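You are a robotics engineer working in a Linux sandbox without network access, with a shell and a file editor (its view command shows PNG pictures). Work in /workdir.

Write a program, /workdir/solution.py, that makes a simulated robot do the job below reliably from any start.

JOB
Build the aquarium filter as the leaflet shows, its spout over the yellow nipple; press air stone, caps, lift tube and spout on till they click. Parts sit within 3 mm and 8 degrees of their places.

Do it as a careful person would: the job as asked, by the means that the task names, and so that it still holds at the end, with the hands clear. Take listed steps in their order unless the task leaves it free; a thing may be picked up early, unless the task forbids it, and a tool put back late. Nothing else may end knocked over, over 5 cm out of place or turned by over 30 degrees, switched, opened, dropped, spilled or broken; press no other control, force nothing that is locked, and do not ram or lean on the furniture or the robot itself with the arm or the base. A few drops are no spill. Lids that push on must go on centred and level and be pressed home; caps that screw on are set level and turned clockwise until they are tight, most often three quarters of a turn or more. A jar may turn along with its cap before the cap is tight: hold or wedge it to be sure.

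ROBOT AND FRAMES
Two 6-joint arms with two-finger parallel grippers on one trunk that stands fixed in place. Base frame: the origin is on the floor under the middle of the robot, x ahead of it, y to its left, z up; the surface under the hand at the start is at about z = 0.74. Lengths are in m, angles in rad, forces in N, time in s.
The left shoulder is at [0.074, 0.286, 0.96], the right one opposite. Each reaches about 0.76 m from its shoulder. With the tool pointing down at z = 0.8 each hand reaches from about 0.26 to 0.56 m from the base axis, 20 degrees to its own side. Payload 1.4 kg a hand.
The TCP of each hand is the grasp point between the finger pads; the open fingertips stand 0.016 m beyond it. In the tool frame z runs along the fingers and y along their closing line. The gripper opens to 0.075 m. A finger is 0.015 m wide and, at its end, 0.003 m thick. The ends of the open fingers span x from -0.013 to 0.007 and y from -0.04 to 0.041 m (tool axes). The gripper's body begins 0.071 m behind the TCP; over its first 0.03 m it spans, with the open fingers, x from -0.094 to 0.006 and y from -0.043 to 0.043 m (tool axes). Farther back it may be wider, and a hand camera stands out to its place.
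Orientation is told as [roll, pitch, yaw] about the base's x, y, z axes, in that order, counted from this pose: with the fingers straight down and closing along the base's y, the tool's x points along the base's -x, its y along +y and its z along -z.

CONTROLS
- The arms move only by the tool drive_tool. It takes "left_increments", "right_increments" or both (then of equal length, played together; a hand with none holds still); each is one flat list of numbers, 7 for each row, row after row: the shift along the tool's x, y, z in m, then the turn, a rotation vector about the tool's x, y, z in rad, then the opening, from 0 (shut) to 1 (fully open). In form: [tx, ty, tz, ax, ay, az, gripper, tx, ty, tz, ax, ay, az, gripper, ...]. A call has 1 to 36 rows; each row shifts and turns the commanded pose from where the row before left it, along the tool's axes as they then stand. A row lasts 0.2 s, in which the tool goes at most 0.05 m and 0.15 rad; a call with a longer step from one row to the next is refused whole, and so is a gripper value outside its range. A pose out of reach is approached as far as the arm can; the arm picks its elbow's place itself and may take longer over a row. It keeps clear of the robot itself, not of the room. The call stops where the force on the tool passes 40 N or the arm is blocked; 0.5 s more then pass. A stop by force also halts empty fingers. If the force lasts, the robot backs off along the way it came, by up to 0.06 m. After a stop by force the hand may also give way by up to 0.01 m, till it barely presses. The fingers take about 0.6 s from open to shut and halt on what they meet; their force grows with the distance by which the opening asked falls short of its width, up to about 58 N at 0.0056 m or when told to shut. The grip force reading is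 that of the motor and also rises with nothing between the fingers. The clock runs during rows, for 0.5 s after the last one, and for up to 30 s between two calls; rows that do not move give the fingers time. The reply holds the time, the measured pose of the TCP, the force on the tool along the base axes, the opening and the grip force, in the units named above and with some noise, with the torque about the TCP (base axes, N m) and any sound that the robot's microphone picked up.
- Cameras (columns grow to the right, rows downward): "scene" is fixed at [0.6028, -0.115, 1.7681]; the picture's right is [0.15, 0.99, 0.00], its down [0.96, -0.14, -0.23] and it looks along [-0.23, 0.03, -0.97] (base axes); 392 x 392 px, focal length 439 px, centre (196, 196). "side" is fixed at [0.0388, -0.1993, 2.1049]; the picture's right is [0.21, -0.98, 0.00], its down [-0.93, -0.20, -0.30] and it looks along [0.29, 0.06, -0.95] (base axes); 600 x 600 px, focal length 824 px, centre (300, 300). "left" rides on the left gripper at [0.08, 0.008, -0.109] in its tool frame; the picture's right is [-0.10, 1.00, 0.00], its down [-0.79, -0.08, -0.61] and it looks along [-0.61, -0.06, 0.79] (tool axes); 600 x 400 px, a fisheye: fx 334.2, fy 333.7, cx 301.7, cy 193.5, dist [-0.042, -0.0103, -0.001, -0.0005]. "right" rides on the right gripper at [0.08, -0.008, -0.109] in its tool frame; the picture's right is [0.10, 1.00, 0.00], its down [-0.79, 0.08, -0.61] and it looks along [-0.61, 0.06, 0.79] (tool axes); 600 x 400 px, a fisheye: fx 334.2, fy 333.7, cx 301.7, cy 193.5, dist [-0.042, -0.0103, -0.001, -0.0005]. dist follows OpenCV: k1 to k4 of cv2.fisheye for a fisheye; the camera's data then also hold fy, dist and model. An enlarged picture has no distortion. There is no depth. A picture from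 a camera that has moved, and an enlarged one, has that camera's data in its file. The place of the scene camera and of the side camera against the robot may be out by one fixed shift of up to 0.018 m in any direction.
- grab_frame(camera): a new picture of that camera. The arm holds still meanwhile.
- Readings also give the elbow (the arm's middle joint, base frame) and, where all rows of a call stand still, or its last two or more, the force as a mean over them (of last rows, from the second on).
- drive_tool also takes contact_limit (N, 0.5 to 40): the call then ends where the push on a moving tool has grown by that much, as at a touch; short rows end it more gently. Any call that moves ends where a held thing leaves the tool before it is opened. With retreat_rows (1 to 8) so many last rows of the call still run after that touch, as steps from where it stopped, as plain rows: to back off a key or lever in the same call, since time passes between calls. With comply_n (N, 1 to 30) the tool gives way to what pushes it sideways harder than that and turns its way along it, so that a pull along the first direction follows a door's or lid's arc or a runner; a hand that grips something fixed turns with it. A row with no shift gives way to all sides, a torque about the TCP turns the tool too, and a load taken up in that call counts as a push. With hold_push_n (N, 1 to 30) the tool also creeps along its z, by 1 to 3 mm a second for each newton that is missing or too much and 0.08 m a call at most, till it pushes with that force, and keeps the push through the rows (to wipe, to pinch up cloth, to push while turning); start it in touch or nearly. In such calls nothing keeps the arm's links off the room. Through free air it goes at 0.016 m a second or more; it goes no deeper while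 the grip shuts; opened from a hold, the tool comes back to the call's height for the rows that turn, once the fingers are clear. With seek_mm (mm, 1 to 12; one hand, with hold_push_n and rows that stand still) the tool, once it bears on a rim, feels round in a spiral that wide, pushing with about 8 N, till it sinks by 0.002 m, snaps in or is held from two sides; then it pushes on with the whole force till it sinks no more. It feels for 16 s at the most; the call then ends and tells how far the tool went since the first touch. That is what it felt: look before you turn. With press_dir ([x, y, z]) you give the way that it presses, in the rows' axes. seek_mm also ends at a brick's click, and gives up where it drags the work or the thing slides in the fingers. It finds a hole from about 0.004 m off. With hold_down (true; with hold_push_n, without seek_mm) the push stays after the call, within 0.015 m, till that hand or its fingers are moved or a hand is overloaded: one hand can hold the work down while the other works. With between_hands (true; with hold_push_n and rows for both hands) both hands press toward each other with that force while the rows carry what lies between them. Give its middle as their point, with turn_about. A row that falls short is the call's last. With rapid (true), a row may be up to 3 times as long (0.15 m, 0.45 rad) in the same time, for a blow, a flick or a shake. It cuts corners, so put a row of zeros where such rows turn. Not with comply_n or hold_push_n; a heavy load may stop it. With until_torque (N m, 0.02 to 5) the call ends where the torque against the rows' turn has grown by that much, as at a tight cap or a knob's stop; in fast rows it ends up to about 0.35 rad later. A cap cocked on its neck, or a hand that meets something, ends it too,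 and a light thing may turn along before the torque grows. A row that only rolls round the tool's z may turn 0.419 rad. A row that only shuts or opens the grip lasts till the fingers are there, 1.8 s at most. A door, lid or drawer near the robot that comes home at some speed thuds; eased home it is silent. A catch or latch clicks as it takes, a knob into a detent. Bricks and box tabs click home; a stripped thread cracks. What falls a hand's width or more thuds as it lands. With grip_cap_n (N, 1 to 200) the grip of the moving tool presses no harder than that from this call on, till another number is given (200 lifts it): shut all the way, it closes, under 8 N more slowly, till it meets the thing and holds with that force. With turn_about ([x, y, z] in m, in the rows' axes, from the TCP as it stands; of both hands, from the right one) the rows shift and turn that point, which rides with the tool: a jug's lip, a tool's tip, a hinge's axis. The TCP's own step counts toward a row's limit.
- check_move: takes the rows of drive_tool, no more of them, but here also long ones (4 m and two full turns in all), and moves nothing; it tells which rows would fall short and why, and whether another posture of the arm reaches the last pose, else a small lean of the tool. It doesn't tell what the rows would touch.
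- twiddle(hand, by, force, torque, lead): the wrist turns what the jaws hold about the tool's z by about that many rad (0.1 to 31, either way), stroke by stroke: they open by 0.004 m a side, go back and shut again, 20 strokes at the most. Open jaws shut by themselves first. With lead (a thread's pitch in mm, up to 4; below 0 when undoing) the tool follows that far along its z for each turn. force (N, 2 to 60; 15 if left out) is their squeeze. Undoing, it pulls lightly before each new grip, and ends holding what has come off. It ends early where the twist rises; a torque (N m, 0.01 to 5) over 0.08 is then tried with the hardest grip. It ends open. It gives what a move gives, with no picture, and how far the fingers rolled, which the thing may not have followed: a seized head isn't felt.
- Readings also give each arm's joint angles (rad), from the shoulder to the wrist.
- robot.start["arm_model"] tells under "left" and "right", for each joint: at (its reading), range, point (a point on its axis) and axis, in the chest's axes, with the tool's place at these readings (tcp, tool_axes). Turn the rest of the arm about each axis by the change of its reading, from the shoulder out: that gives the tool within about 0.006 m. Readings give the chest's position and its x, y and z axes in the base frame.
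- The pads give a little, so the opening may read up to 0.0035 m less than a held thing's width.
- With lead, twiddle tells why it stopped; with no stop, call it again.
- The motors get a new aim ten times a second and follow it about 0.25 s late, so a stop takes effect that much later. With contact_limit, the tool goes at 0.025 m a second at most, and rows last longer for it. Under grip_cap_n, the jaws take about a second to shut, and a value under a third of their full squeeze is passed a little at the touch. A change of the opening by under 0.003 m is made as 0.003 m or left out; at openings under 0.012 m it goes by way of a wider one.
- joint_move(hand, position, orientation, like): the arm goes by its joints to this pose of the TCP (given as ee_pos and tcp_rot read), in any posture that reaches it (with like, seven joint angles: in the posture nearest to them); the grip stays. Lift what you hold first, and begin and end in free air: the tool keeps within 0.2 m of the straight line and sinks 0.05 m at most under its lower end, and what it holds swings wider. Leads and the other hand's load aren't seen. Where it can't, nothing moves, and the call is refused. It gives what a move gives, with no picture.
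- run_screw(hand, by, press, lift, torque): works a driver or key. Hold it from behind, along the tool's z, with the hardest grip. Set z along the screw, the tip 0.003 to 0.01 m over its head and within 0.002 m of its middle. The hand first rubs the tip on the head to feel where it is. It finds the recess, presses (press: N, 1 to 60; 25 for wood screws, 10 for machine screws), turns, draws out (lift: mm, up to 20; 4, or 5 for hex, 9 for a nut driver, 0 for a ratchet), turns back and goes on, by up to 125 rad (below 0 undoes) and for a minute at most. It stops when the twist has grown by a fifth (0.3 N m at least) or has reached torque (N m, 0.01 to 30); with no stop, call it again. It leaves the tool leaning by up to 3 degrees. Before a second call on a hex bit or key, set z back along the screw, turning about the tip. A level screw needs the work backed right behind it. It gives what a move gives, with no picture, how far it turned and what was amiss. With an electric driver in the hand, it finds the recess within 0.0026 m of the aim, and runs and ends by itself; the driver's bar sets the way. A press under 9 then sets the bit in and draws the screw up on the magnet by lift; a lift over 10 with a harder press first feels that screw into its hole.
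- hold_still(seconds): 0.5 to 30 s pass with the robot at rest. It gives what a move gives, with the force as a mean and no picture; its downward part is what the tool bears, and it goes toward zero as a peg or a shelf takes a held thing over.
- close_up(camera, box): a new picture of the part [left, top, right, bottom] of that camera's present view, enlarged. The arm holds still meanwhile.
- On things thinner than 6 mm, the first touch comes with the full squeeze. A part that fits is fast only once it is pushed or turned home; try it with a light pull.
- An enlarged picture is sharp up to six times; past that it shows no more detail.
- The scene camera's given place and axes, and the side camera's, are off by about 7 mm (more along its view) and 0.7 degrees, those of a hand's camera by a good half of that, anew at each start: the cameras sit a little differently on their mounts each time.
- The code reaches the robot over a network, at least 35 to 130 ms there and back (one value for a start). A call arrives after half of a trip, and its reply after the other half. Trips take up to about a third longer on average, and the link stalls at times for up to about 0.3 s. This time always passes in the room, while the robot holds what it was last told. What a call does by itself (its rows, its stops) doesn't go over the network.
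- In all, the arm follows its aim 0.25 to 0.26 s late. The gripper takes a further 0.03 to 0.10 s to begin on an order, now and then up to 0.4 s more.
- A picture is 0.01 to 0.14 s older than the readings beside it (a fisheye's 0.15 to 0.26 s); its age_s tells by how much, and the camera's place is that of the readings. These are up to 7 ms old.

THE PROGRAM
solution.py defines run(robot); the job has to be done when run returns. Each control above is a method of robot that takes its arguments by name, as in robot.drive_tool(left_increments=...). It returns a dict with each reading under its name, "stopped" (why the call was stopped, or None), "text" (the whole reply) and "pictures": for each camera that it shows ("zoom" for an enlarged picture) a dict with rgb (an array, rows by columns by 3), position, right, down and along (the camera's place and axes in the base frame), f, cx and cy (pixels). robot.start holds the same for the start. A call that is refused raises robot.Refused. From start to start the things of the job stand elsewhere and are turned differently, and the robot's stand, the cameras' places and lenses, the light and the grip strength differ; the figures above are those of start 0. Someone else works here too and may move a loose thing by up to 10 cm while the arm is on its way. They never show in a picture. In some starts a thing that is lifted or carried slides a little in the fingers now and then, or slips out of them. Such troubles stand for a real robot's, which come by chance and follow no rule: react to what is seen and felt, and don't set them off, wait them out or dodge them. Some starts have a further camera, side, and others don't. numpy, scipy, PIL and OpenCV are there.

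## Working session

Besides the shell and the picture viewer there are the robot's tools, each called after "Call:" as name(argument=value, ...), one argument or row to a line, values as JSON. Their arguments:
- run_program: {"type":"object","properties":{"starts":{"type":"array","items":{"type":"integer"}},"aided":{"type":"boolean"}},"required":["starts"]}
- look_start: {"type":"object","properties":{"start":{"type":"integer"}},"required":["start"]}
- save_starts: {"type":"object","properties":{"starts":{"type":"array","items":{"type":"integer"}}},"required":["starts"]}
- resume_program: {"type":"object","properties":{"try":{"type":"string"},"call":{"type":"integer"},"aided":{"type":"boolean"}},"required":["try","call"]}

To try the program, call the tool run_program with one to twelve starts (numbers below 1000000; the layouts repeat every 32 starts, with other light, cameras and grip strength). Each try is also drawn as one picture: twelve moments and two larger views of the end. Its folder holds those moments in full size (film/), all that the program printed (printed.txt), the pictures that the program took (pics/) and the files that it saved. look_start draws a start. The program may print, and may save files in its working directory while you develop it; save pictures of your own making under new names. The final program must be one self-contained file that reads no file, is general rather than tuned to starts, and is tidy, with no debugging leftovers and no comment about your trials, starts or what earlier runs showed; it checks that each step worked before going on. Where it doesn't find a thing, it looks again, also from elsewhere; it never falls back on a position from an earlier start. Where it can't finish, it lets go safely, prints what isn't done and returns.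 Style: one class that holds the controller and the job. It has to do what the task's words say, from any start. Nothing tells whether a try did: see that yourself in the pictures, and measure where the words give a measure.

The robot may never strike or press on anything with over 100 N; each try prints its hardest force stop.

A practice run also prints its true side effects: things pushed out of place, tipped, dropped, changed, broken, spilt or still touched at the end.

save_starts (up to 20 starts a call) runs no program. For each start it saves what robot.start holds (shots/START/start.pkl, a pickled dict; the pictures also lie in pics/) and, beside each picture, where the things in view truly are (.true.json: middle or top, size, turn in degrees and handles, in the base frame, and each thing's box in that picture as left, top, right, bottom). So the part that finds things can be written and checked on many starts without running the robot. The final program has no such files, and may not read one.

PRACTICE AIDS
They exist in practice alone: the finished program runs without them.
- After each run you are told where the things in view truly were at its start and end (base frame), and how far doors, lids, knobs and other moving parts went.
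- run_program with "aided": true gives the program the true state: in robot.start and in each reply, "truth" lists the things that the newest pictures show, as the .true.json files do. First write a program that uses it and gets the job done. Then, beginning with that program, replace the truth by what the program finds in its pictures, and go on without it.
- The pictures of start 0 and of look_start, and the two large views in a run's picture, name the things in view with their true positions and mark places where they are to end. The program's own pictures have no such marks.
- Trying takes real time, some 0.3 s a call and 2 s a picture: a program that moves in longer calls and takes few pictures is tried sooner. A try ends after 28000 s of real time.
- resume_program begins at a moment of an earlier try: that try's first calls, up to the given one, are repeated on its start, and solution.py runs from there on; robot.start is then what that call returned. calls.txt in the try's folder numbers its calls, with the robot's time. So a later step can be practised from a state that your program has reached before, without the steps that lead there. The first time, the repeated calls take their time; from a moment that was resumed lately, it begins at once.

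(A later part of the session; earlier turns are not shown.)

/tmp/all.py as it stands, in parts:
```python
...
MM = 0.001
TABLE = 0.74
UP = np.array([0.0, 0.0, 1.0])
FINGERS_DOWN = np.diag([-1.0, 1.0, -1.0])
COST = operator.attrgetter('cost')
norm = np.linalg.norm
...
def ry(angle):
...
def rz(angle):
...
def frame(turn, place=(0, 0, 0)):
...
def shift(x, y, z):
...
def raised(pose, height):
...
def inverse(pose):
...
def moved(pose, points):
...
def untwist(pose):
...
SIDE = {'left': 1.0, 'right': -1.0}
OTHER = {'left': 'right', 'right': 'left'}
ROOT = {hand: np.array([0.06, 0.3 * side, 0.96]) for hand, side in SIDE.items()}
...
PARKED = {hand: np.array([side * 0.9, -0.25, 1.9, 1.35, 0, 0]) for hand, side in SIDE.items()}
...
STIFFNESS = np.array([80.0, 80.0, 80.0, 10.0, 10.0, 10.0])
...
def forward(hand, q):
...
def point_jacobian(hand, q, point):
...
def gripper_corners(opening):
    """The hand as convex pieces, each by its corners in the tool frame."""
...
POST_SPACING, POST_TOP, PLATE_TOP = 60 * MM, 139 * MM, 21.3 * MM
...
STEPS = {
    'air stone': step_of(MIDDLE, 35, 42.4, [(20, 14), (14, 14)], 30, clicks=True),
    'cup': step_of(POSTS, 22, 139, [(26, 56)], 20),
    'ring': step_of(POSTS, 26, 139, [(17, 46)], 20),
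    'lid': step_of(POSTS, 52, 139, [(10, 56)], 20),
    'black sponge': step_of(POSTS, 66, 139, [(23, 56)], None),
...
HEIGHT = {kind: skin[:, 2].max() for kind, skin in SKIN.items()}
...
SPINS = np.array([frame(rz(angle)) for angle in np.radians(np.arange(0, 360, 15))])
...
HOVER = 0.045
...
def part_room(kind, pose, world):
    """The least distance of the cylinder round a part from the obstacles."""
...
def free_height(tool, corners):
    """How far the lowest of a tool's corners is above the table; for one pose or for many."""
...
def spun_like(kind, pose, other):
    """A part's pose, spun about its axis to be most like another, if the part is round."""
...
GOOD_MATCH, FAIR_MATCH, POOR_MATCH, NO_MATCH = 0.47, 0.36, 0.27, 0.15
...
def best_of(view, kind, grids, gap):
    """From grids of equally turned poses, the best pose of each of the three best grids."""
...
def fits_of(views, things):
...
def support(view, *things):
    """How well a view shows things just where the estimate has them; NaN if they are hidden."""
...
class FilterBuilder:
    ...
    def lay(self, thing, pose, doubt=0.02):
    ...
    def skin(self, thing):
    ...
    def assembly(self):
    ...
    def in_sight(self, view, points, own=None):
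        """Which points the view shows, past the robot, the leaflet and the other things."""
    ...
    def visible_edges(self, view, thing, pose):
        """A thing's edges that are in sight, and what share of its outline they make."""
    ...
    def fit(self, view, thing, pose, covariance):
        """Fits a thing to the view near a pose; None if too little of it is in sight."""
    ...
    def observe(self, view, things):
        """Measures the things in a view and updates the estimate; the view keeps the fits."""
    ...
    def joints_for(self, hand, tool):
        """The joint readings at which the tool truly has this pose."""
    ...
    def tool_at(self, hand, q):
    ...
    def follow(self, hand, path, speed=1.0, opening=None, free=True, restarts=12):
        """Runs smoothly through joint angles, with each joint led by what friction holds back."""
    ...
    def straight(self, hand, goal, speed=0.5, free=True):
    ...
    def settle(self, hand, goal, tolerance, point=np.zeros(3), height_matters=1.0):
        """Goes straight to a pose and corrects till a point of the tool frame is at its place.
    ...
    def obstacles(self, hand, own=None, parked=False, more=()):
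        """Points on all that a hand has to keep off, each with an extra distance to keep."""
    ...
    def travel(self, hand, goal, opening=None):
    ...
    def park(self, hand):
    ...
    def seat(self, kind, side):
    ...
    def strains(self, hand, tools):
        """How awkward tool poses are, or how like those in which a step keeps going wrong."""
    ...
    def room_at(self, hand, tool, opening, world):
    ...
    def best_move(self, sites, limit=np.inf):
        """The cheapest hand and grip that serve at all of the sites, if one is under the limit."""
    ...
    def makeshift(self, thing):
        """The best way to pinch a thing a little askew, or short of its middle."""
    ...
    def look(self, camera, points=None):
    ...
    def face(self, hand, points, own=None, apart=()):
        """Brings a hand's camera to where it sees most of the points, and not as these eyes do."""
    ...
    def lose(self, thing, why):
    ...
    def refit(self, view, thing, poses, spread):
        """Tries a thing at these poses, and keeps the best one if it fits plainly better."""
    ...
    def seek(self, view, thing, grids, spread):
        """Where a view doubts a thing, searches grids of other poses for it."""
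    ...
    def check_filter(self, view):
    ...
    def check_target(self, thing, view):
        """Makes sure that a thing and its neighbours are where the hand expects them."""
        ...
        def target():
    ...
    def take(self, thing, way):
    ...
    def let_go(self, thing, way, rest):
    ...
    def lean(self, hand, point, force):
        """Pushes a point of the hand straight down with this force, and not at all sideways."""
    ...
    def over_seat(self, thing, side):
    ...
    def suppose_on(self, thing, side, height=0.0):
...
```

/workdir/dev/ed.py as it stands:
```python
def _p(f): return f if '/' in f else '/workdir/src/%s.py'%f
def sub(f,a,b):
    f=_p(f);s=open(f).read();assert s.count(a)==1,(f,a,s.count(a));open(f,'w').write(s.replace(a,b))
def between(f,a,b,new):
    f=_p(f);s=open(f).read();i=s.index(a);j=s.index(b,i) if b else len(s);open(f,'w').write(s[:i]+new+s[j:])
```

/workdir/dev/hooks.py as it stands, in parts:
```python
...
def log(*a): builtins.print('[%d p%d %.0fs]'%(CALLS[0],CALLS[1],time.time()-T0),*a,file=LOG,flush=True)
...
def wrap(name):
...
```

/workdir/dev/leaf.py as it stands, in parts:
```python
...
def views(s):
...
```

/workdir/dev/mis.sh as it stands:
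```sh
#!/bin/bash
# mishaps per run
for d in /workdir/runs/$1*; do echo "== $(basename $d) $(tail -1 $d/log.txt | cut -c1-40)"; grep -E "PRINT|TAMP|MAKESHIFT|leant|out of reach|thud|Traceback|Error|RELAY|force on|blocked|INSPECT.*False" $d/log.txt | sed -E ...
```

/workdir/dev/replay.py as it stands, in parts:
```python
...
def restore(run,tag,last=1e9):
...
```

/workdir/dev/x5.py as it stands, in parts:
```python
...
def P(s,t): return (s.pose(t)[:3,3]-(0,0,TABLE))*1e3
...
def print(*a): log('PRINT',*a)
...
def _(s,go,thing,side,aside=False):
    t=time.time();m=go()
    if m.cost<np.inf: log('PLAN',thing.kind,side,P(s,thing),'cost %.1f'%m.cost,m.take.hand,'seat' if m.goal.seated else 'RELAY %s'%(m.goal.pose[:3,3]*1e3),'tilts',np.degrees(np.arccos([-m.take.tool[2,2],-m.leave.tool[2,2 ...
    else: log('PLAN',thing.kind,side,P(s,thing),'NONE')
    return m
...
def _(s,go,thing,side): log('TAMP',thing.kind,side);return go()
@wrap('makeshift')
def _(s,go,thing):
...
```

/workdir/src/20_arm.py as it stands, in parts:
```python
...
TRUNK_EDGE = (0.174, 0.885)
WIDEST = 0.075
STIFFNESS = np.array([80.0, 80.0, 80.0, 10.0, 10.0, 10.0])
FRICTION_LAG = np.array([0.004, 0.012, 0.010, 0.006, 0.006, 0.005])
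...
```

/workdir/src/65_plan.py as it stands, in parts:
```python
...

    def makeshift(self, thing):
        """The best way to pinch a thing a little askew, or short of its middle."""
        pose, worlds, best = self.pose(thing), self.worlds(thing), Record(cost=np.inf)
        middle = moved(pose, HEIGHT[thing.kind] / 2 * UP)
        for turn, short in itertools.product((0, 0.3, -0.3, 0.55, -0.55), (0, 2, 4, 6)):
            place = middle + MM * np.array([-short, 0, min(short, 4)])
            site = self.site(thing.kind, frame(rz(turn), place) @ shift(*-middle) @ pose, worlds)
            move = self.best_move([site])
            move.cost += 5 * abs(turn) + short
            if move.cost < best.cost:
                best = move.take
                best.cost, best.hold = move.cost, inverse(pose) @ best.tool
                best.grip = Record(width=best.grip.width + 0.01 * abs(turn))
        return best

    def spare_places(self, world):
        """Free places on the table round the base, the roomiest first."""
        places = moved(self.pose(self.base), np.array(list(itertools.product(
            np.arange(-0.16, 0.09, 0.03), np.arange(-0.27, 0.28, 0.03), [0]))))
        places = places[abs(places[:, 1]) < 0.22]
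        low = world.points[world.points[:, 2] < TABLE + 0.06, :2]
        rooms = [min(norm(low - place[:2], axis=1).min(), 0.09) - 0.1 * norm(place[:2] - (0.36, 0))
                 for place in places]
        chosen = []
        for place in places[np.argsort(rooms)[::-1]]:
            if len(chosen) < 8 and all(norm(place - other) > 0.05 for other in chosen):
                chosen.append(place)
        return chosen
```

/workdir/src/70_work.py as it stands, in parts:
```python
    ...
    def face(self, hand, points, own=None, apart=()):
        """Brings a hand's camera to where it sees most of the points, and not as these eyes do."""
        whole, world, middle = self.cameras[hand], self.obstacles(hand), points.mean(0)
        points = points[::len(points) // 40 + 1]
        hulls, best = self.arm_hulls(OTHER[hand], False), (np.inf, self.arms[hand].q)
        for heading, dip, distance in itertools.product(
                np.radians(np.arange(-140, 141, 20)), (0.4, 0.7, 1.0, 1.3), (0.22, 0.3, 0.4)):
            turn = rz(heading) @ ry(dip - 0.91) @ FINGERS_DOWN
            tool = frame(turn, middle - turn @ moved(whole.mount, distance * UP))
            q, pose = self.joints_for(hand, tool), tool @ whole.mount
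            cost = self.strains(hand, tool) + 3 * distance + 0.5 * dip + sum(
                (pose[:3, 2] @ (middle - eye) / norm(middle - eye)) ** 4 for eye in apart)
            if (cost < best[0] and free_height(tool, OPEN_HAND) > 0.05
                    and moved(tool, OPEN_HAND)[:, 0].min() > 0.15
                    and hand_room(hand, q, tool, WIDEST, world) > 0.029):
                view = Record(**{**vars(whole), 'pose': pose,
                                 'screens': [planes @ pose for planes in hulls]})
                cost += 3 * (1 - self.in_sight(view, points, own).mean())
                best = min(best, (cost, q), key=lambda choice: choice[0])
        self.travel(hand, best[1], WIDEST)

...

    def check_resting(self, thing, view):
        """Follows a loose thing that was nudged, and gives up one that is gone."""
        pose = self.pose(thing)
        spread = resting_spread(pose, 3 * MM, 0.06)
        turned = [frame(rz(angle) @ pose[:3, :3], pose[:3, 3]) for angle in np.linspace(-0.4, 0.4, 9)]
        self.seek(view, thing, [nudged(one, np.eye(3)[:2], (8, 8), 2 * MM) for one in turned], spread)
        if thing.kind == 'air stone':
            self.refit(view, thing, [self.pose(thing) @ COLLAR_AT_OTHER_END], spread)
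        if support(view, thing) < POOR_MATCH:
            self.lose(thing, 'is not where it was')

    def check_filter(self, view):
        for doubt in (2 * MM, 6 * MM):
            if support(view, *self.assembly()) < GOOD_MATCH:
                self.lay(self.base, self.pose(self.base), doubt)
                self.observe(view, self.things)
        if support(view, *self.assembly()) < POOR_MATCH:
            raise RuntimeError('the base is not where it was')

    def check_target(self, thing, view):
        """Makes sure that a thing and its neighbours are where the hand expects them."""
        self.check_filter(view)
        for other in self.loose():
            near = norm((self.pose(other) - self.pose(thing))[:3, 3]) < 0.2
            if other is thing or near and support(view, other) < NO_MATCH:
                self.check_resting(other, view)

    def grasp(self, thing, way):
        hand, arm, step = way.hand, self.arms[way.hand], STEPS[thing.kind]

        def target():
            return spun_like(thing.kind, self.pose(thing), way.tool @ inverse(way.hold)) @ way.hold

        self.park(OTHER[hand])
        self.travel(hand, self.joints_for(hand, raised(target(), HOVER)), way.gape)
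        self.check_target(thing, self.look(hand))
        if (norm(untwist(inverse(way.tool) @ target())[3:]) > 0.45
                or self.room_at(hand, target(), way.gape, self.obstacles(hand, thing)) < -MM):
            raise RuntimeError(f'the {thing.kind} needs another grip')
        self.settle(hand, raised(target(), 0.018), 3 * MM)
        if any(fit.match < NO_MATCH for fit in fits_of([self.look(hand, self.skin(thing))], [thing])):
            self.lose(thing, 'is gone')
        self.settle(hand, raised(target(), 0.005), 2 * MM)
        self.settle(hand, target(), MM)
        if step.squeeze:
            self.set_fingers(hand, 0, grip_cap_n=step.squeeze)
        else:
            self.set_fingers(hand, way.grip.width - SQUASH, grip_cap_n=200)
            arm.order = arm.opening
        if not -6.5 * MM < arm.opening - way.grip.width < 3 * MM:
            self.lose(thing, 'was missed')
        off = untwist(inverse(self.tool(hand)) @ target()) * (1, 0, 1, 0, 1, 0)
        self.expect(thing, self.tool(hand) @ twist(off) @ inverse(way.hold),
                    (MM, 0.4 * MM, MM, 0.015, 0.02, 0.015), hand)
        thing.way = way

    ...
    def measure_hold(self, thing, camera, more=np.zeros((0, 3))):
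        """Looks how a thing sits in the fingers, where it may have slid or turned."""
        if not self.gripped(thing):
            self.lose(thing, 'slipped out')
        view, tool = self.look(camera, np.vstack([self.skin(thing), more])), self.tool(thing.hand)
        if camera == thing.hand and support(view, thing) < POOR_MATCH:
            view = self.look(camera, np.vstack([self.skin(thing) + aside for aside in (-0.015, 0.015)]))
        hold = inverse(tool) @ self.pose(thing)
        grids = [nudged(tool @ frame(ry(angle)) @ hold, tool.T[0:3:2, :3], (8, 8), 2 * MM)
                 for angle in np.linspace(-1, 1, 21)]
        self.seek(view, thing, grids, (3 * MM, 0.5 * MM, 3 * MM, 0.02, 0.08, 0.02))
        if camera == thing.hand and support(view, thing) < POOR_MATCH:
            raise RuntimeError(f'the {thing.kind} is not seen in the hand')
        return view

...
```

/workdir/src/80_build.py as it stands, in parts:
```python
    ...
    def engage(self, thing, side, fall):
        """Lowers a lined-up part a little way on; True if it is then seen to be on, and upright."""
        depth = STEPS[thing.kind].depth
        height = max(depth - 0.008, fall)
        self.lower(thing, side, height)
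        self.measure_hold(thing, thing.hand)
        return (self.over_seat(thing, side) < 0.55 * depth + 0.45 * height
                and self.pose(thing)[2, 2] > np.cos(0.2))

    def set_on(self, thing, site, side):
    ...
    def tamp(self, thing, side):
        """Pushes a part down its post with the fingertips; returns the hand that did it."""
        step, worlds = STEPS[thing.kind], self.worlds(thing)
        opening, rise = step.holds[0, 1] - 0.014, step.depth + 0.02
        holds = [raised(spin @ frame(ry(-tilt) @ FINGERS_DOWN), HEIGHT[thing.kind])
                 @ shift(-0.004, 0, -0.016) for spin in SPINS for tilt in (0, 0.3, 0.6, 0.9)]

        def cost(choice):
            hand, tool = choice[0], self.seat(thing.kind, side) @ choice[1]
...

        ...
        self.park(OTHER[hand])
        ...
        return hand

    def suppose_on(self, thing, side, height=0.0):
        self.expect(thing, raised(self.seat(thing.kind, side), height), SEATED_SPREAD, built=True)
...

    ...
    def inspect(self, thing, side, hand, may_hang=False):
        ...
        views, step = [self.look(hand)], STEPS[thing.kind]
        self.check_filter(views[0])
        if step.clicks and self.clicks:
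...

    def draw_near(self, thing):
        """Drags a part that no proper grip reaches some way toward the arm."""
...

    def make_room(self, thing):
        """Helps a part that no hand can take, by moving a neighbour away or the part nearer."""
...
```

```bash
cd /workdir; cat > /tmp/e.py <<'E'
exec(open('/workdir/dev/ed.py').read())
between('65_plan','    def makeshift(self, thing):','    def spare_places','''    def askew_pinch(self, thing):
        """The best way to pinch a lying thing as if it were turned a little."""
        pose, worlds, best = self.pose(thing), self.worlds(thing), Record(cost=np.inf)
        middle = moved(pose, HEIGHT[thing.kind] / 2 * UP)
        for turn in (0.3, -0.3, 0.55, -0.55):
            site = self.site(thing.kind, frame(rz(turn), middle) @ shift(*-middle) @ pose, worlds)
            move = self.best_move([site], best.cost - 5 * abs(turn))
            if move.cost < np.inf:
                best = move.take
                best.cost, best.hold = move.cost + 5 * abs(turn), inverse(pose) @ best.tool
                best.grip = Record(width=best.grip.width + 0.01 * abs(turn))
        return best

    def best_touch(self, thing, pose, holds, opening, rise):
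        """The best hand and pose, in a thing's frame, in which to come down on the thing."""
        ways, worlds = [], self.worlds(thing)
        for hand, hold in itertools.product(SIDE, holds):
            tool = pose @ hold
            room = self.room_at(hand, tool, opening, worlds[hand])
            cost = self.strains(hand, tool) + self.strains(hand, raised(tool, rise))
            ways.append(Record(hand=hand, hold=hold, tool=tool, gape=opening,
                               cost=cost + (3 * np.exp(-room / (3 * MM)) if room > 0 else np.inf)))
        return min(ways, key=COST)

    def top_touch(self, thing):
        """The best way to lay a fingertip on a standing thing; a hand on its side reaches far."""
        pose = self.pose(thing)
        top = np.append(pose[:2, 3], TABLE + HEIGHT[thing.kind] + 2 * MM)
        holds = [inverse(pose) @ frame(rz(heading) @ ry(-tilt) @ FINGERS_DOWN @ rz(roll), top)
                 @ shift(0, 0, -FINGERTIP) for heading in np.arange(-0.8, 0.9, 0.1)
                 for tilt in (0.8, 0.9, 1.0, 1.1, 1.2) for roll in (np.pi / 2, -np.pi / 2)]
        return self.best_touch(thing, pose, holds, MM, HOVER)

    def way_inward(self, thing, way):
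        """The roomiest shift that takes a thing, and the hand at it, some way toward the arm."""
        pose, world = self.pose(thing), self.worlds(thing)[way.hand]
        inward = (ROOT[way.hand] - pose[:3, 3]) * (0.08, 0.08, 0)

        def merit(angle):
            pull = shift(*rz(angle) @ inward)
            return min(part_room(thing.kind, pull @ pose, world),
                       self.room_at(way.hand, pull @ way.tool, way.gape, world)) - 0.01 * abs(angle)

        return shift(*rz(max(np.linspace(-1.2, 1.2, 9), key=merit)) @ inward)

''')
sub('20_arm','WIDEST = 0.075\n','WIDEST, FINGERTIP = 0.075, 0.016\n')
between('80_build','    def draw_near(self, thing):','    def make_room','''    def slide(self, thing, way, pull):
        """Draws a standing thing over the table with a fingertip that bears lightly on its top."""
        hand = way.hand
        self.approach(thing, way)
        self.settle(hand, raised(self.target(thing, way), 0.004), 2 * MM)
        tool = self.target(thing, way)
        path = [self.joints_for(hand, pose) for pose in np.linspace(tool, pull @ tool, 12)]
        self.follow(hand, [q - 1.5 * point_jacobian(hand, q, forward(hand, q)[:3, 3])[2] / STIFFNESS
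                           for q in path], 0.15, free=False)
        self.lean(hand, tool[:3, 3], 0)
        self.rise(hand)
        self.lay(thing, pull @ self.pose(thing), 8 * MM)
        self.check_resting(thing, self.look(hand))

    def draw_near(self, thing):
        """Drags a part that no proper grip reaches some way toward the arm."""
        pose = self.pose(thing)
        standing = abs(pose[2, 2]) > 0.98
        way = self.top_touch(thing) if standing else self.askew_pinch(thing)
        if way.cost == np.inf:
            self.lose(thing, 'is out of reach')
        hand, pull = way.hand, self.way_inward(thing, way)
        if standing:
            self.slide(thing, way, pull)
        else:
            self.grasp(thing, way)
            self.straight(hand, raised(pull @ self.tool(hand), 3 * MM), 0.15, free=False)
            self.let_go(thing, way, pull @ pose)

''')
between('80_build','''        step, worlds = STEPS[thing.kind], self.worlds(thing)
        opening, rise''','    def suppose_on','''        step = STEPS[thing.kind]
        opening, rise = step.holds[0, 1] - 0.014, step.depth + 0.02
        holds = [raised(spin @ frame(ry(-tilt) @ FINGERS_DOWN), HEIGHT[thing.kind])
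                 @ shift(-0.004, 0, -FINGERTIP) for spin in SPINS for tilt in (0, 0.3, 0.6, 0.9)]
        way = self.best_touch(thing, self.seat(thing.kind, side), holds, opening, rise)
        if way.cost == np.inf:
            return way.hand

        def over(height):
            return raised(self.seat(thing.kind, side) @ way.hold, height)

        self.park(OTHER[way.hand])
        self.suppose_on(thing, side, step.depth)
        self.travel(way.hand, self.joints_for(way.hand, over(rise)), opening)
        self.suppose_on(thing, side)
        self.check_filter(self.look(way.hand), thing)
        self.settle(way.hand, over(rise - 0.005), 2 * MM)
        for height in np.linspace(step.depth, MM, 5):
            self.straight(way.hand, over(height), 0.3, free=False)
        self.rise(way.hand, POST_TOP - step.seat)
        return way.hand

''')
between('70_work','    def check_filter(self, view):','    def check_target','''    def check_filter(self, view, newcomer=None):
        """Follows the base if it was nudged; gives up if a fair view of it doesn't fit."""
        parts = [thing for thing in self.assembly() if thing is not newcomer]
        for doubt in (2 * MM, 6 * MM):
            if support(view, *parts) < GOOD_MATCH:
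                self.lay(self.base, self.pose(self.base), doubt)
                self.observe(view, self.things)
        if support(view, *parts) < POOR_MATCH and len(fits_of([view], parts)) >= min(len(parts), 3):
            raise RuntimeError('the base is not where it was')

''')
sub('80_build','self.check_filter(views[0])','self.check_filter(views[0], thing)')
between('70_work','    def grasp(self, thing, way):','        if step.squeeze:','''    def target(self, thing, way):
        """The tool's pose for a way to hold a thing, where the thing is now known to be."""
        return spun_like(thing.kind, self.pose(thing), way.tool @ inverse(way.hold)) @ way.hold

    def approach(self, thing, way):
        """Brings a hand close over a thing, and looks twice on the way that it is still there."""
        hand = way.hand
        self.park(OTHER[hand])
        self.travel(hand, self.joints_for(hand, raised(self.target(thing, way), HOVER)), way.gape)
        self.check_target(thing, self.look(hand))
        tool = self.target(thing, way)
        if (norm(untwist(inverse(way.tool) @ tool)[3:]) > 0.45
                or self.room_at(hand, tool, way.gape, self.obstacles(hand, thing)) < -MM
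                or free_height(tool, np.vstack(gripper_corners(way.gape))) < -2 * MM):
            raise RuntimeError(f'the {thing.kind} needs another grip')
        self.settle(hand, raised(tool, 0.018), 3 * MM)
        view = self.look(hand, self.skin(thing))
        if any(fit.match < NO_MATCH for fit in fits_of([view], [thing])):
            self.lose(thing, 'is gone')

    def grasp(self, thing, way):
        hand, arm, step = way.hand, self.arms[way.hand], STEPS[thing.kind]
        self.approach(thing, way)
        self.settle(hand, raised(self.target(thing, way), 0.005), 2 * MM)
        self.settle(hand, self.target(thing, way), MM)
''')
sub('70_work','inverse(self.tool(hand)) @ target())','inverse(self.tool(hand)) @ self.target(thing, way))')
sub('70_work','''        self.seek(view, thing, grids, (3 * MM, 0.5 * MM, 3 * MM, 0.02, 0.08, 0.02))
        if camera == thing.hand and support(view, thing) < POOR_MATCH:
''','''        at_first = support(view, thing)
        self.seek(view, thing, grids, (3 * MM, 0.5 * MM, 3 * MM, 0.02, 0.08, 0.02))
        self.check_nozzle(thing, view)
        if camera == thing.hand and np.fmax(at_first, support(view, thing)) < POOR_MATCH:
''')
sub('70_work','''    def check_resting(self, thing, view):''','''    def check_nozzle(self, thing, view):
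        """Searches all round for the spout's nozzle, as its body fits however it is turned."""
        if thing.kind == 'spout' and fits_of([view], [thing]):
            grids = [self.pose(thing)[None] @ frame(rz(angle)) for angle in np.arange(0, 6.28, 0.05)]
            self.refit(view, thing, best_of(view, 'spout', grids, 1.5 * MM), [MM] * 3 + [0.03] * 3)

    def check_resting(self, thing, view):''')
sub('70_work','''        if thing.kind == 'air stone':
            self.refit''','''        self.check_nozzle(thing, view)
        if thing.kind == 'air stone':
            self.refit''')
sub('80_build','''        return (self.over_seat(thing, side) < 0.55 * depth + 0.45 * height
                and self.pose(thing)[2, 2] > np.cos(0.2))
''','''        pose = self.pose(thing)
        off = untwist(inverse(spun_like(thing.kind, self.seat(thing.kind, side), pose)) @ pose)
        return off[2] < 0.55 * depth + 0.45 * height and norm(off[3:5]) < 0.2 and abs(off[5]) < 0.07
''')
sub('80_build','True if it is then seen to be on, and upright','True if it is then seen to sit on it straight')
sub('70_work','cost += 3 * (1 - self.in_sight(view, points, own).mean())','cost -= 3 * np.log(0.02 + 0.98 * self.in_sight(view, points, own).mean())')
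between('/workdir/dev/x5.py',"@wrap('makeshift')",None,'''for nm in ('top_touch','askew_pinch'):
  @wrap(nm)
  def _(s,go,thing):
    w=go();log('MAKESHIFT',thing.kind,P(s,thing),'%.1f'%w.cost,*((w.hand,s.joints_for(w.hand,w.tool)*100) if w.cost<np.inf else ()));return w
@wrap('check_nozzle')
def _(s,go,thing,view):
    A=s.pose(thing);m=support(view,thing);go();d=np.degrees(untwist(inverse(A)@s.pose(thing))[5])
    if abs(d)>1: log('NOZZLE %.1f'%d,m,support(view,thing))
''')
sub('/workdir/dev/x5.py',"'w %.1f'%(m.take.grip.width*1e3)","'w %.1f/%.1f'%(m.take.grip.width*1e3,m.take.grip.cost)")
sub('/workdir/dev/mis.sh','PRINT|TAMP|','PRINT|NOZZLE|TAMP|')
E
python3 /tmp/e.py; cat > /tmp/a.py <<'E'
exec(open('/workdir/dev/replay.py').read())
for run in sorted(glob.glob('/workdir/runs/026*')):
    r=os.path.basename(run);B=restore(r,'lid1');o=[]
    for side in (1,-1):
      for hand in SIDE:
        for h in SIDE: B.arms[h].q=PARKED[h]
        th=B.placed['ring',side];got=[];B.travel=lambda h,q,o:got.append(q)
        B.face(hand,B.skin(th),th,[B.pose(th)[:3,3]+(-.15,0,.05)])
        v=Record(**{**vars(B.cameras[hand]),'pose':B.tool_at(hand,got[0])@B.cameras[hand].mount});e,sh=B.visible_edges(v,th,B.pose(th))
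        o.append('%.2f/%.1f'%(sh,np.arcsin(-v.pose[2,2])))
    print(r,*o)
E
python3 /tmp/a.py
```

```text
026_start78 0.30/0.7 0.28/0.7 0.34/0.7 0.31/0.7
026_start79 0.28/0.7 0.30/0.7 0.31/0.7 0.30/0.7
026_start82 0.30/0.7 0.48/1.3 0.30/0.7 0.57/1.3
026_start83 0.57/1.3 0.28/0.7 0.31/0.7 0.56/1.3
026_start84 0.51/1.3 0.28/0.7 0.56/1.3 0.30/0.7
026_start85 0.52/1.3 0.30/0.7 0.28/0.7 0.48/1.3
026_start86 0.52/1.3 0.33/0.7 0.52/1.3 0.58/1.3
026_start87 0.49/1.3 0.31/0.7 0.30/0.7 0.49/1.3
026_start88 0.56/1.3 0.30/0.7 0.30/0.7 0.52/1.3
026_start89 0.49/1.3 0.31/0.7 0.30/0.7 0.48/1.3
026_start90 0.29/0.7 0.32/0.7 0.31/0.7 0.30/0.7
026_start91 0.30/0.7 0.28/0.7 0.29/0.7 0.31/0.7
```

```bash
cd /workdir; ls; wc -l src/*.py; cat dev/mk.sh; cat dev/mis.sh; df -h . | tail -1
```

```text
dev
old
pics
runs
shots
solution.py
src
start0
   114 src/10_poses.py
   174 src/20_arm.py
   181 src/30_parts.py
   194 src/35_job.py
   269 src/40_vision.py
   147 src/50_estimate.py
   163 src/55_look.py
   110 src/57_find.py
   209 src/60_move.py
   196 src/65_plan.py
   224 src/70_work.py
   269 src/80_build.py
  2250 total
#!/bin/bash
cd /workdir
if [ -z "$1" ]; then cat src/[1-9]*.py > solution.py; else cat src/[1-9]*.py dev/hooks.py dev/aids.py dev/$1.py > solution.py; fi
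#!/bin/bash
# mishaps per run
for d in /workdir/runs/$1*; do echo "== $(basename $d) $(tail -1 $d/log.txt | cut -c1-40)"; grep -E "PRINT|NOZZLE|TAMP|MAKESHIFT|leant|out of reach|thud|Traceback|Error|RELAY|force on|blocked|INSPECT.*False" $d/log.txt | sed -E 's/ p[0-9]+ [0-9]+s\]/]/; s/PRINT (Trying again: )?//; s/ +TEXT drive_tool//; s/PLAN ([a-z ]+) .*RELAY.*/relay \1/; s/INSPECT ([a-z ]+) .*/unseated \1/' | cut -c1-90 | awk '{k=$0; sub(/^\[[0-9]+\]/,"",k); if(k!=p)printf "%s ",$0; else printf "+"; p=k}'; echo; done
/dev/vda        252G  6.0G   76G   8% /
```

```bash
cd /workdir; cat src/80_build.py
```

```text
    # ------------------------------------------------------------ building a part in

    def over_seat(self, thing, side):
        return (inverse(self.seat(thing.kind, side)) @ self.pose(thing))[2, 3]

    def line_up(self, thing, side, second_opinion):
        """Brings a held part just over what it goes on, by one hand's camera or by both."""
        hand, kind, depth = thing.hand, thing.kind, STEPS[thing.kind].depth
        self.bring(thing, raised(self.seat(kind, side), depth + 0.008), 1.5 * MM)
        zone = moved(raised(self.seat(kind, side), depth - 0.025), SKIN[kind][SKIN[kind][:, 2] < 0.04])
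        view = self.measure_hold(thing, hand, zone)
        if second_opinion:
            self.face(OTHER[hand], zone + 0.02 * UP, thing, [view.pose[:3, 3]])
            self.look(OTHER[hand])
            self.measure_hold(thing, OTHER[hand], zone)
        self.bring(thing, raised(self.seat(kind, side), depth + 0.003),
                   0.5 * MM if second_opinion else MM)

    def lower(self, thing, side, height):
        """Lets a held part down to a height over its seat; False if it catches on the way."""
        hand, step = thing.hand, STEPS[thing.kind]
        for _ in range(16):
            start = self.over_seat(thing, side)
            if start < height + 1.5 * MM:
                break
            goal = max(start - (0.005 if start > step.depth - 0.008 else 0.02), height - MM)
            self.straight(hand, self.tool_to_put(thing, raised(self.seat(thing.kind, side), goal)),
                          0.3, free=False)
            stand = self.over_seat(thing, side)
            if step.squeeze and start - stand < 0.3 * (start - goal):
                for force in (3, 7, 0) if step.clicks else (3, 0):
                    self.lean(hand, self.pose(thing)[:3, 3], force)
                if stand - self.over_seat(thing, side) < MM:
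                    break
        return self.over_seat(thing, side) < height + 4.5 * MM

    def engage(self, thing, side, fall):
        """Lowers a lined-up part a little way on; True if it is then seen to sit on it straight."""
        depth = STEPS[thing.kind].depth
        height = max(depth - 0.008, fall)
        self.lower(thing, side, height)
        self.measure_hold(thing, thing.hand)
        pose = self.pose(thing)
        off = untwist(inverse(spun_like(thing.kind, self.seat(thing.kind, side), pose)) @ pose)
        return off[2] < 0.55 * depth + 0.45 * height and norm(off[3:5]) < 0.2 and abs(off[5]) < 0.07

    def set_on(self, thing, site, side):
        """Puts a held part on at its site, as far down as it goes without force."""
        hand, step = thing.hand, STEPS[thing.kind]
        for attempt in range(4):
            index = self.grip_index(thing)
            way = self.best_way(site, hand, index)
            if way.cost == np.inf:
                break
            self.travel(hand, self.joints_for(hand, raised(way.tool, site.rise)))
            self.check_filter(self.look(hand))
            self.measure_hold(thing, hand)
            if self.grip_index(thing) != index:
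                continue
            self.line_up(thing, side, step.clicks or not step.squeeze or attempt > 0)
            if self.engage(thing, side, way.fall):
                if self.lower(thing, side, way.fall) or not step.clicks:
                    return way
            if step.clicks and self.clicks:
                return way
            self.rise(hand, site.rise - self.over_seat(thing, side))
            self.park(OTHER[hand])
        raise RuntimeError(f'the {thing.kind} does not go on')

    def press(self, thing):
        """Pushes a held part down till it clicks; only lightly where the arm stands badly for it."""
        hand = thing.hand
        most = press_limit(hand, self.arms[hand].q, self.pose(thing)[:3, 3])
        self.set_fingers(hand, 0, grip_cap_n=200)
        for force in np.linspace(10, most, 5) if most > 0.7 * FULL_PRESS else [8]:
            if not self.clicks:
                self.lean(hand, self.pose(thing)[:3, 3], force)

    def tamp(self, thing, side):
        """Pushes a part down its post with the fingertips; returns the hand that did it."""
        step = STEPS[thing.kind]
        opening, rise = step.holds[0, 1] - 0.014, step.depth + 0.02
        holds = [raised(spin @ frame(ry(-tilt) @ FINGERS_DOWN), HEIGHT[thing.kind])
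                 @ shift(-0.004, 0, -FINGERTIP) for spin in SPINS for tilt in (0, 0.3, 0.6, 0.9)]
        way = self.best_touch(thing, self.seat(thing.kind, side), holds, opening, rise)
        if way.cost == np.inf:
            return way.hand

        def over(height):
            return raised(self.seat(thing.kind, side) @ way.hold, height)

        self.park(OTHER[way.hand])
        self.suppose_on(thing, side, step.depth)
        self.travel(way.hand, self.joints_for(way.hand, over(rise)), opening)
        self.suppose_on(thing, side)
        self.check_filter(self.look(way.hand), thing)
        self.settle(way.hand, over(rise - 0.005), 2 * MM)
        for height in np.linspace(step.depth, MM, 5):
            self.straight(way.hand, over(height), 0.3, free=False)
        self.rise(way.hand, POST_TOP - step.seat)
        return way.hand

    def suppose_on(self, thing, side, height=0.0):
        self.expect(thing, raised(self.seat(thing.kind, side), height), SEATED_SPREAD, built=True)
        self.placed[thing.kind, side] = thing

    def leave_on(self, thing, way, side):
        self.lean(way.hand, self.pose(thing)[:3, 3], 0)
        self.set_fingers(way.hand, way.gape)
        self.lay(self.base, self.pose(self.base), 2 * MM)
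        self.suppose_on(thing, side)
        self.back_off(way.hand)

    def inspect(self, thing, side, hand, may_hang=False):
        """Looks where a part sits on the base, from elsewhere if need be; True if it is home."""
        views, step = [self.look(hand)], STEPS[thing.kind]
        self.check_filter(views[0], thing)
        if step.clicks and self.clicks:
            return True
        while not support(views[-1], thing) > GOOD_MATCH and len(views) < 3:
            self.park(OTHER[hand])
            self.face(hand, self.skin(thing), thing, [view.pose[:3, 3] for view in views])
            views.append(self.look(hand))
        grids = [raised(self.seat(thing.kind, side), height)[None]
                 for height in np.arange(0, step.depth + 0.004, 0.003)]
        self.seek(views[-1], thing, grids, SEATED_SPREAD)
        seen = any(support(view, thing) > FAIR_MATCH for view in views)
        if not (seen or may_hang):
            self.lose(thing, 'is not on the base')
        return seen and not step.clicks and self.over_seat(thing, side) < 2.5 * MM

    def build_in(self, kind, side):
        """Does the next thing that brings a part of this kind home on one side; True once it is."""
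        self.sum_up()
        thing, clicks = self.placed.get((kind, side)), STEPS[kind].clicks
        if not thing and kind in self.missing():
            thing = self.add_thing(kind, self.seat(kind, side))
            self.suppose_on(thing, side)
            return self.inspect(thing, side, 'left' if side > 0 else 'right', not clicks)
        if thing and not clicks:
            return self.inspect(thing, side, self.tamp(thing, side))
        if thing:
            site = self.site(kind, self.seat(kind, side), self.worlds(thing), seated=True, anew=True)
            move = self.best_move([site])
            if move.cost == np.inf:
                raise RuntimeError(f'no hand can push the {kind} home')
            self.grasp(thing, move.take)
            self.lower(thing, side, 0)
        else:
            thing = max((thing for thing in self.loose() if thing.kind == kind),
                        key=lambda thing: side * self.pose(thing)[:3, 3] @ self.pose(self.base)[:3, 1])
            move = self.plan(thing, side)
            if move.cost == np.inf:
                return self.make_room(thing)
            self.take(thing, move.take)
            if not move.goal.seated:
                self.put_down(thing, move.leave, move.goal.pose)
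                return False
            move.leave = self.set_on(thing, move.goal, side)
        if clicks:
            self.press(thing)
        self.leave_on(thing, move.leave, side)
        return self.inspect(thing, side, move.leave.hand, not clicks)

    def move_aside(self, thing):
        move = self.plan(thing, STEPS[thing.kind].sides[0], aside=True)
        if move.cost < np.inf:
            self.take(thing, move.take)
            self.put_down(thing, move.leave, move.goal.pose)
        return move.cost < np.inf

    def slide(self, thing, way, pull):
        """Draws a standing thing over the table with a fingertip that bears lightly on its top."""
        hand = way.hand
        self.approach(thing, way)
        self.settle(hand, raised(self.target(thing, way), 0.004), 2 * MM)
        tool = self.target(thing, way)
        path = [self.joints_for(hand, pose) for pose in np.linspace(tool, pull @ tool, 12)]
        self.follow(hand, [q - 1.5 * point_jacobian(hand, q, forward(hand, q)[:3, 3])[2] / STIFFNESS
                           for q in path], 0.15, free=False)
        self.lean(hand, tool[:3, 3], 0)
        self.rise(hand)
        self.lay(thing, pull @ self.pose(thing), 8 * MM)
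        self.check_resting(thing, self.look(hand))

    def draw_near(self, thing):
        """Drags a part that no proper grip reaches some way toward the arm."""
        pose = self.pose(thing)
        standing = abs(pose[2, 2]) > 0.98
        way = self.top_touch(thing) if standing else self.askew_pinch(thing)
        if way.cost == np.inf:
            self.lose(thing, 'is out of reach')
        hand, pull = way.hand, self.way_inward(thing, way)
        if standing:
            self.slide(thing, way, pull)
        else:
            self.grasp(thing, way)
            self.straight(hand, raised(pull @ self.tool(hand), 3 * MM), 0.15, free=False)
            self.let_go(thing, way, pull @ pose)

    def make_room(self, thing):
        """Helps a part that no hand can take, by moving a neighbour away or the part nearer."""
        def distance(other):
            return norm((self.pose(other) - self.pose(thing))[:3, 3])

        if not any(self.move_aside(other) for other in sorted(self.loose(), key=distance)[1:]
                   if distance(other) < 0.13):
            self.draw_near(thing)
        return False

    def clear_behind(self):
        """Fetches out the parts that the growing filter would wall in."""
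        if 'base' in self.missing():
            raise RuntimeError('the base is not found')
        for thing in self.loose():
            later = self.taking_cost(thing, in_turn=True)
            if later > 4 and later > self.taking_cost(thing) + 1.5:
                self.move_aside(thing)
        return True

    # ------------------------------------------------------------ the job

    def free_hands(self):
        for hand, arm in self.arms.items():
            thing = self.held(hand)
            if thing and self.gripped(thing):
                self.put_away(thing)
            elif thing or self.tool(hand)[2, 3] < TABLE + 0.2:
                self.forget(thing)
                self.set_fingers(hand, min(arm.opening + GAPES[1], WIDEST))
                self.back_off(hand)

    def persist(self, action, *arguments, upset=False):
        """Repeats an action till it reports success, and sets things straight after a mishap."""
        self.mishaps = []
        for _ in range(ATTEMPTS):
            try:
                if upset:
                    self.relax()
                    self.free_hands()
                    self.take_stock(not self.things or self.thuds or len(self.mishaps) % 3 == 2)
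                upset = self.thuds = False
                if action(*arguments):
                    return True
            except (RuntimeError, self.robot.Refused) as trouble:
                print(f'Trying again: {trouble}.')
                self.mishaps.append({hand: self.tool(hand) for hand in SIDE})
                upset = True
        return False

    def withdraw(self):
        self.free_hands()
        for hand in SIDE:
            self.park(hand)
        return True

    def build(self):
        seats = [(kind, side) for kind, step in STEPS.items() for side in step.sides]
        going = self.persist(self.clear_behind, upset=True)
        while going and seats:
            self.clicks = 0
            going = self.persist(self.build_in, *seats[0])
            seats = seats[going:]
        self.persist(self.withdraw)
        print('Not done: ' + ', '.join(kind for kind, _ in seats) if seats else 'The filter is built.')


def run(robot):
    FilterBuilder(robot).build()
```

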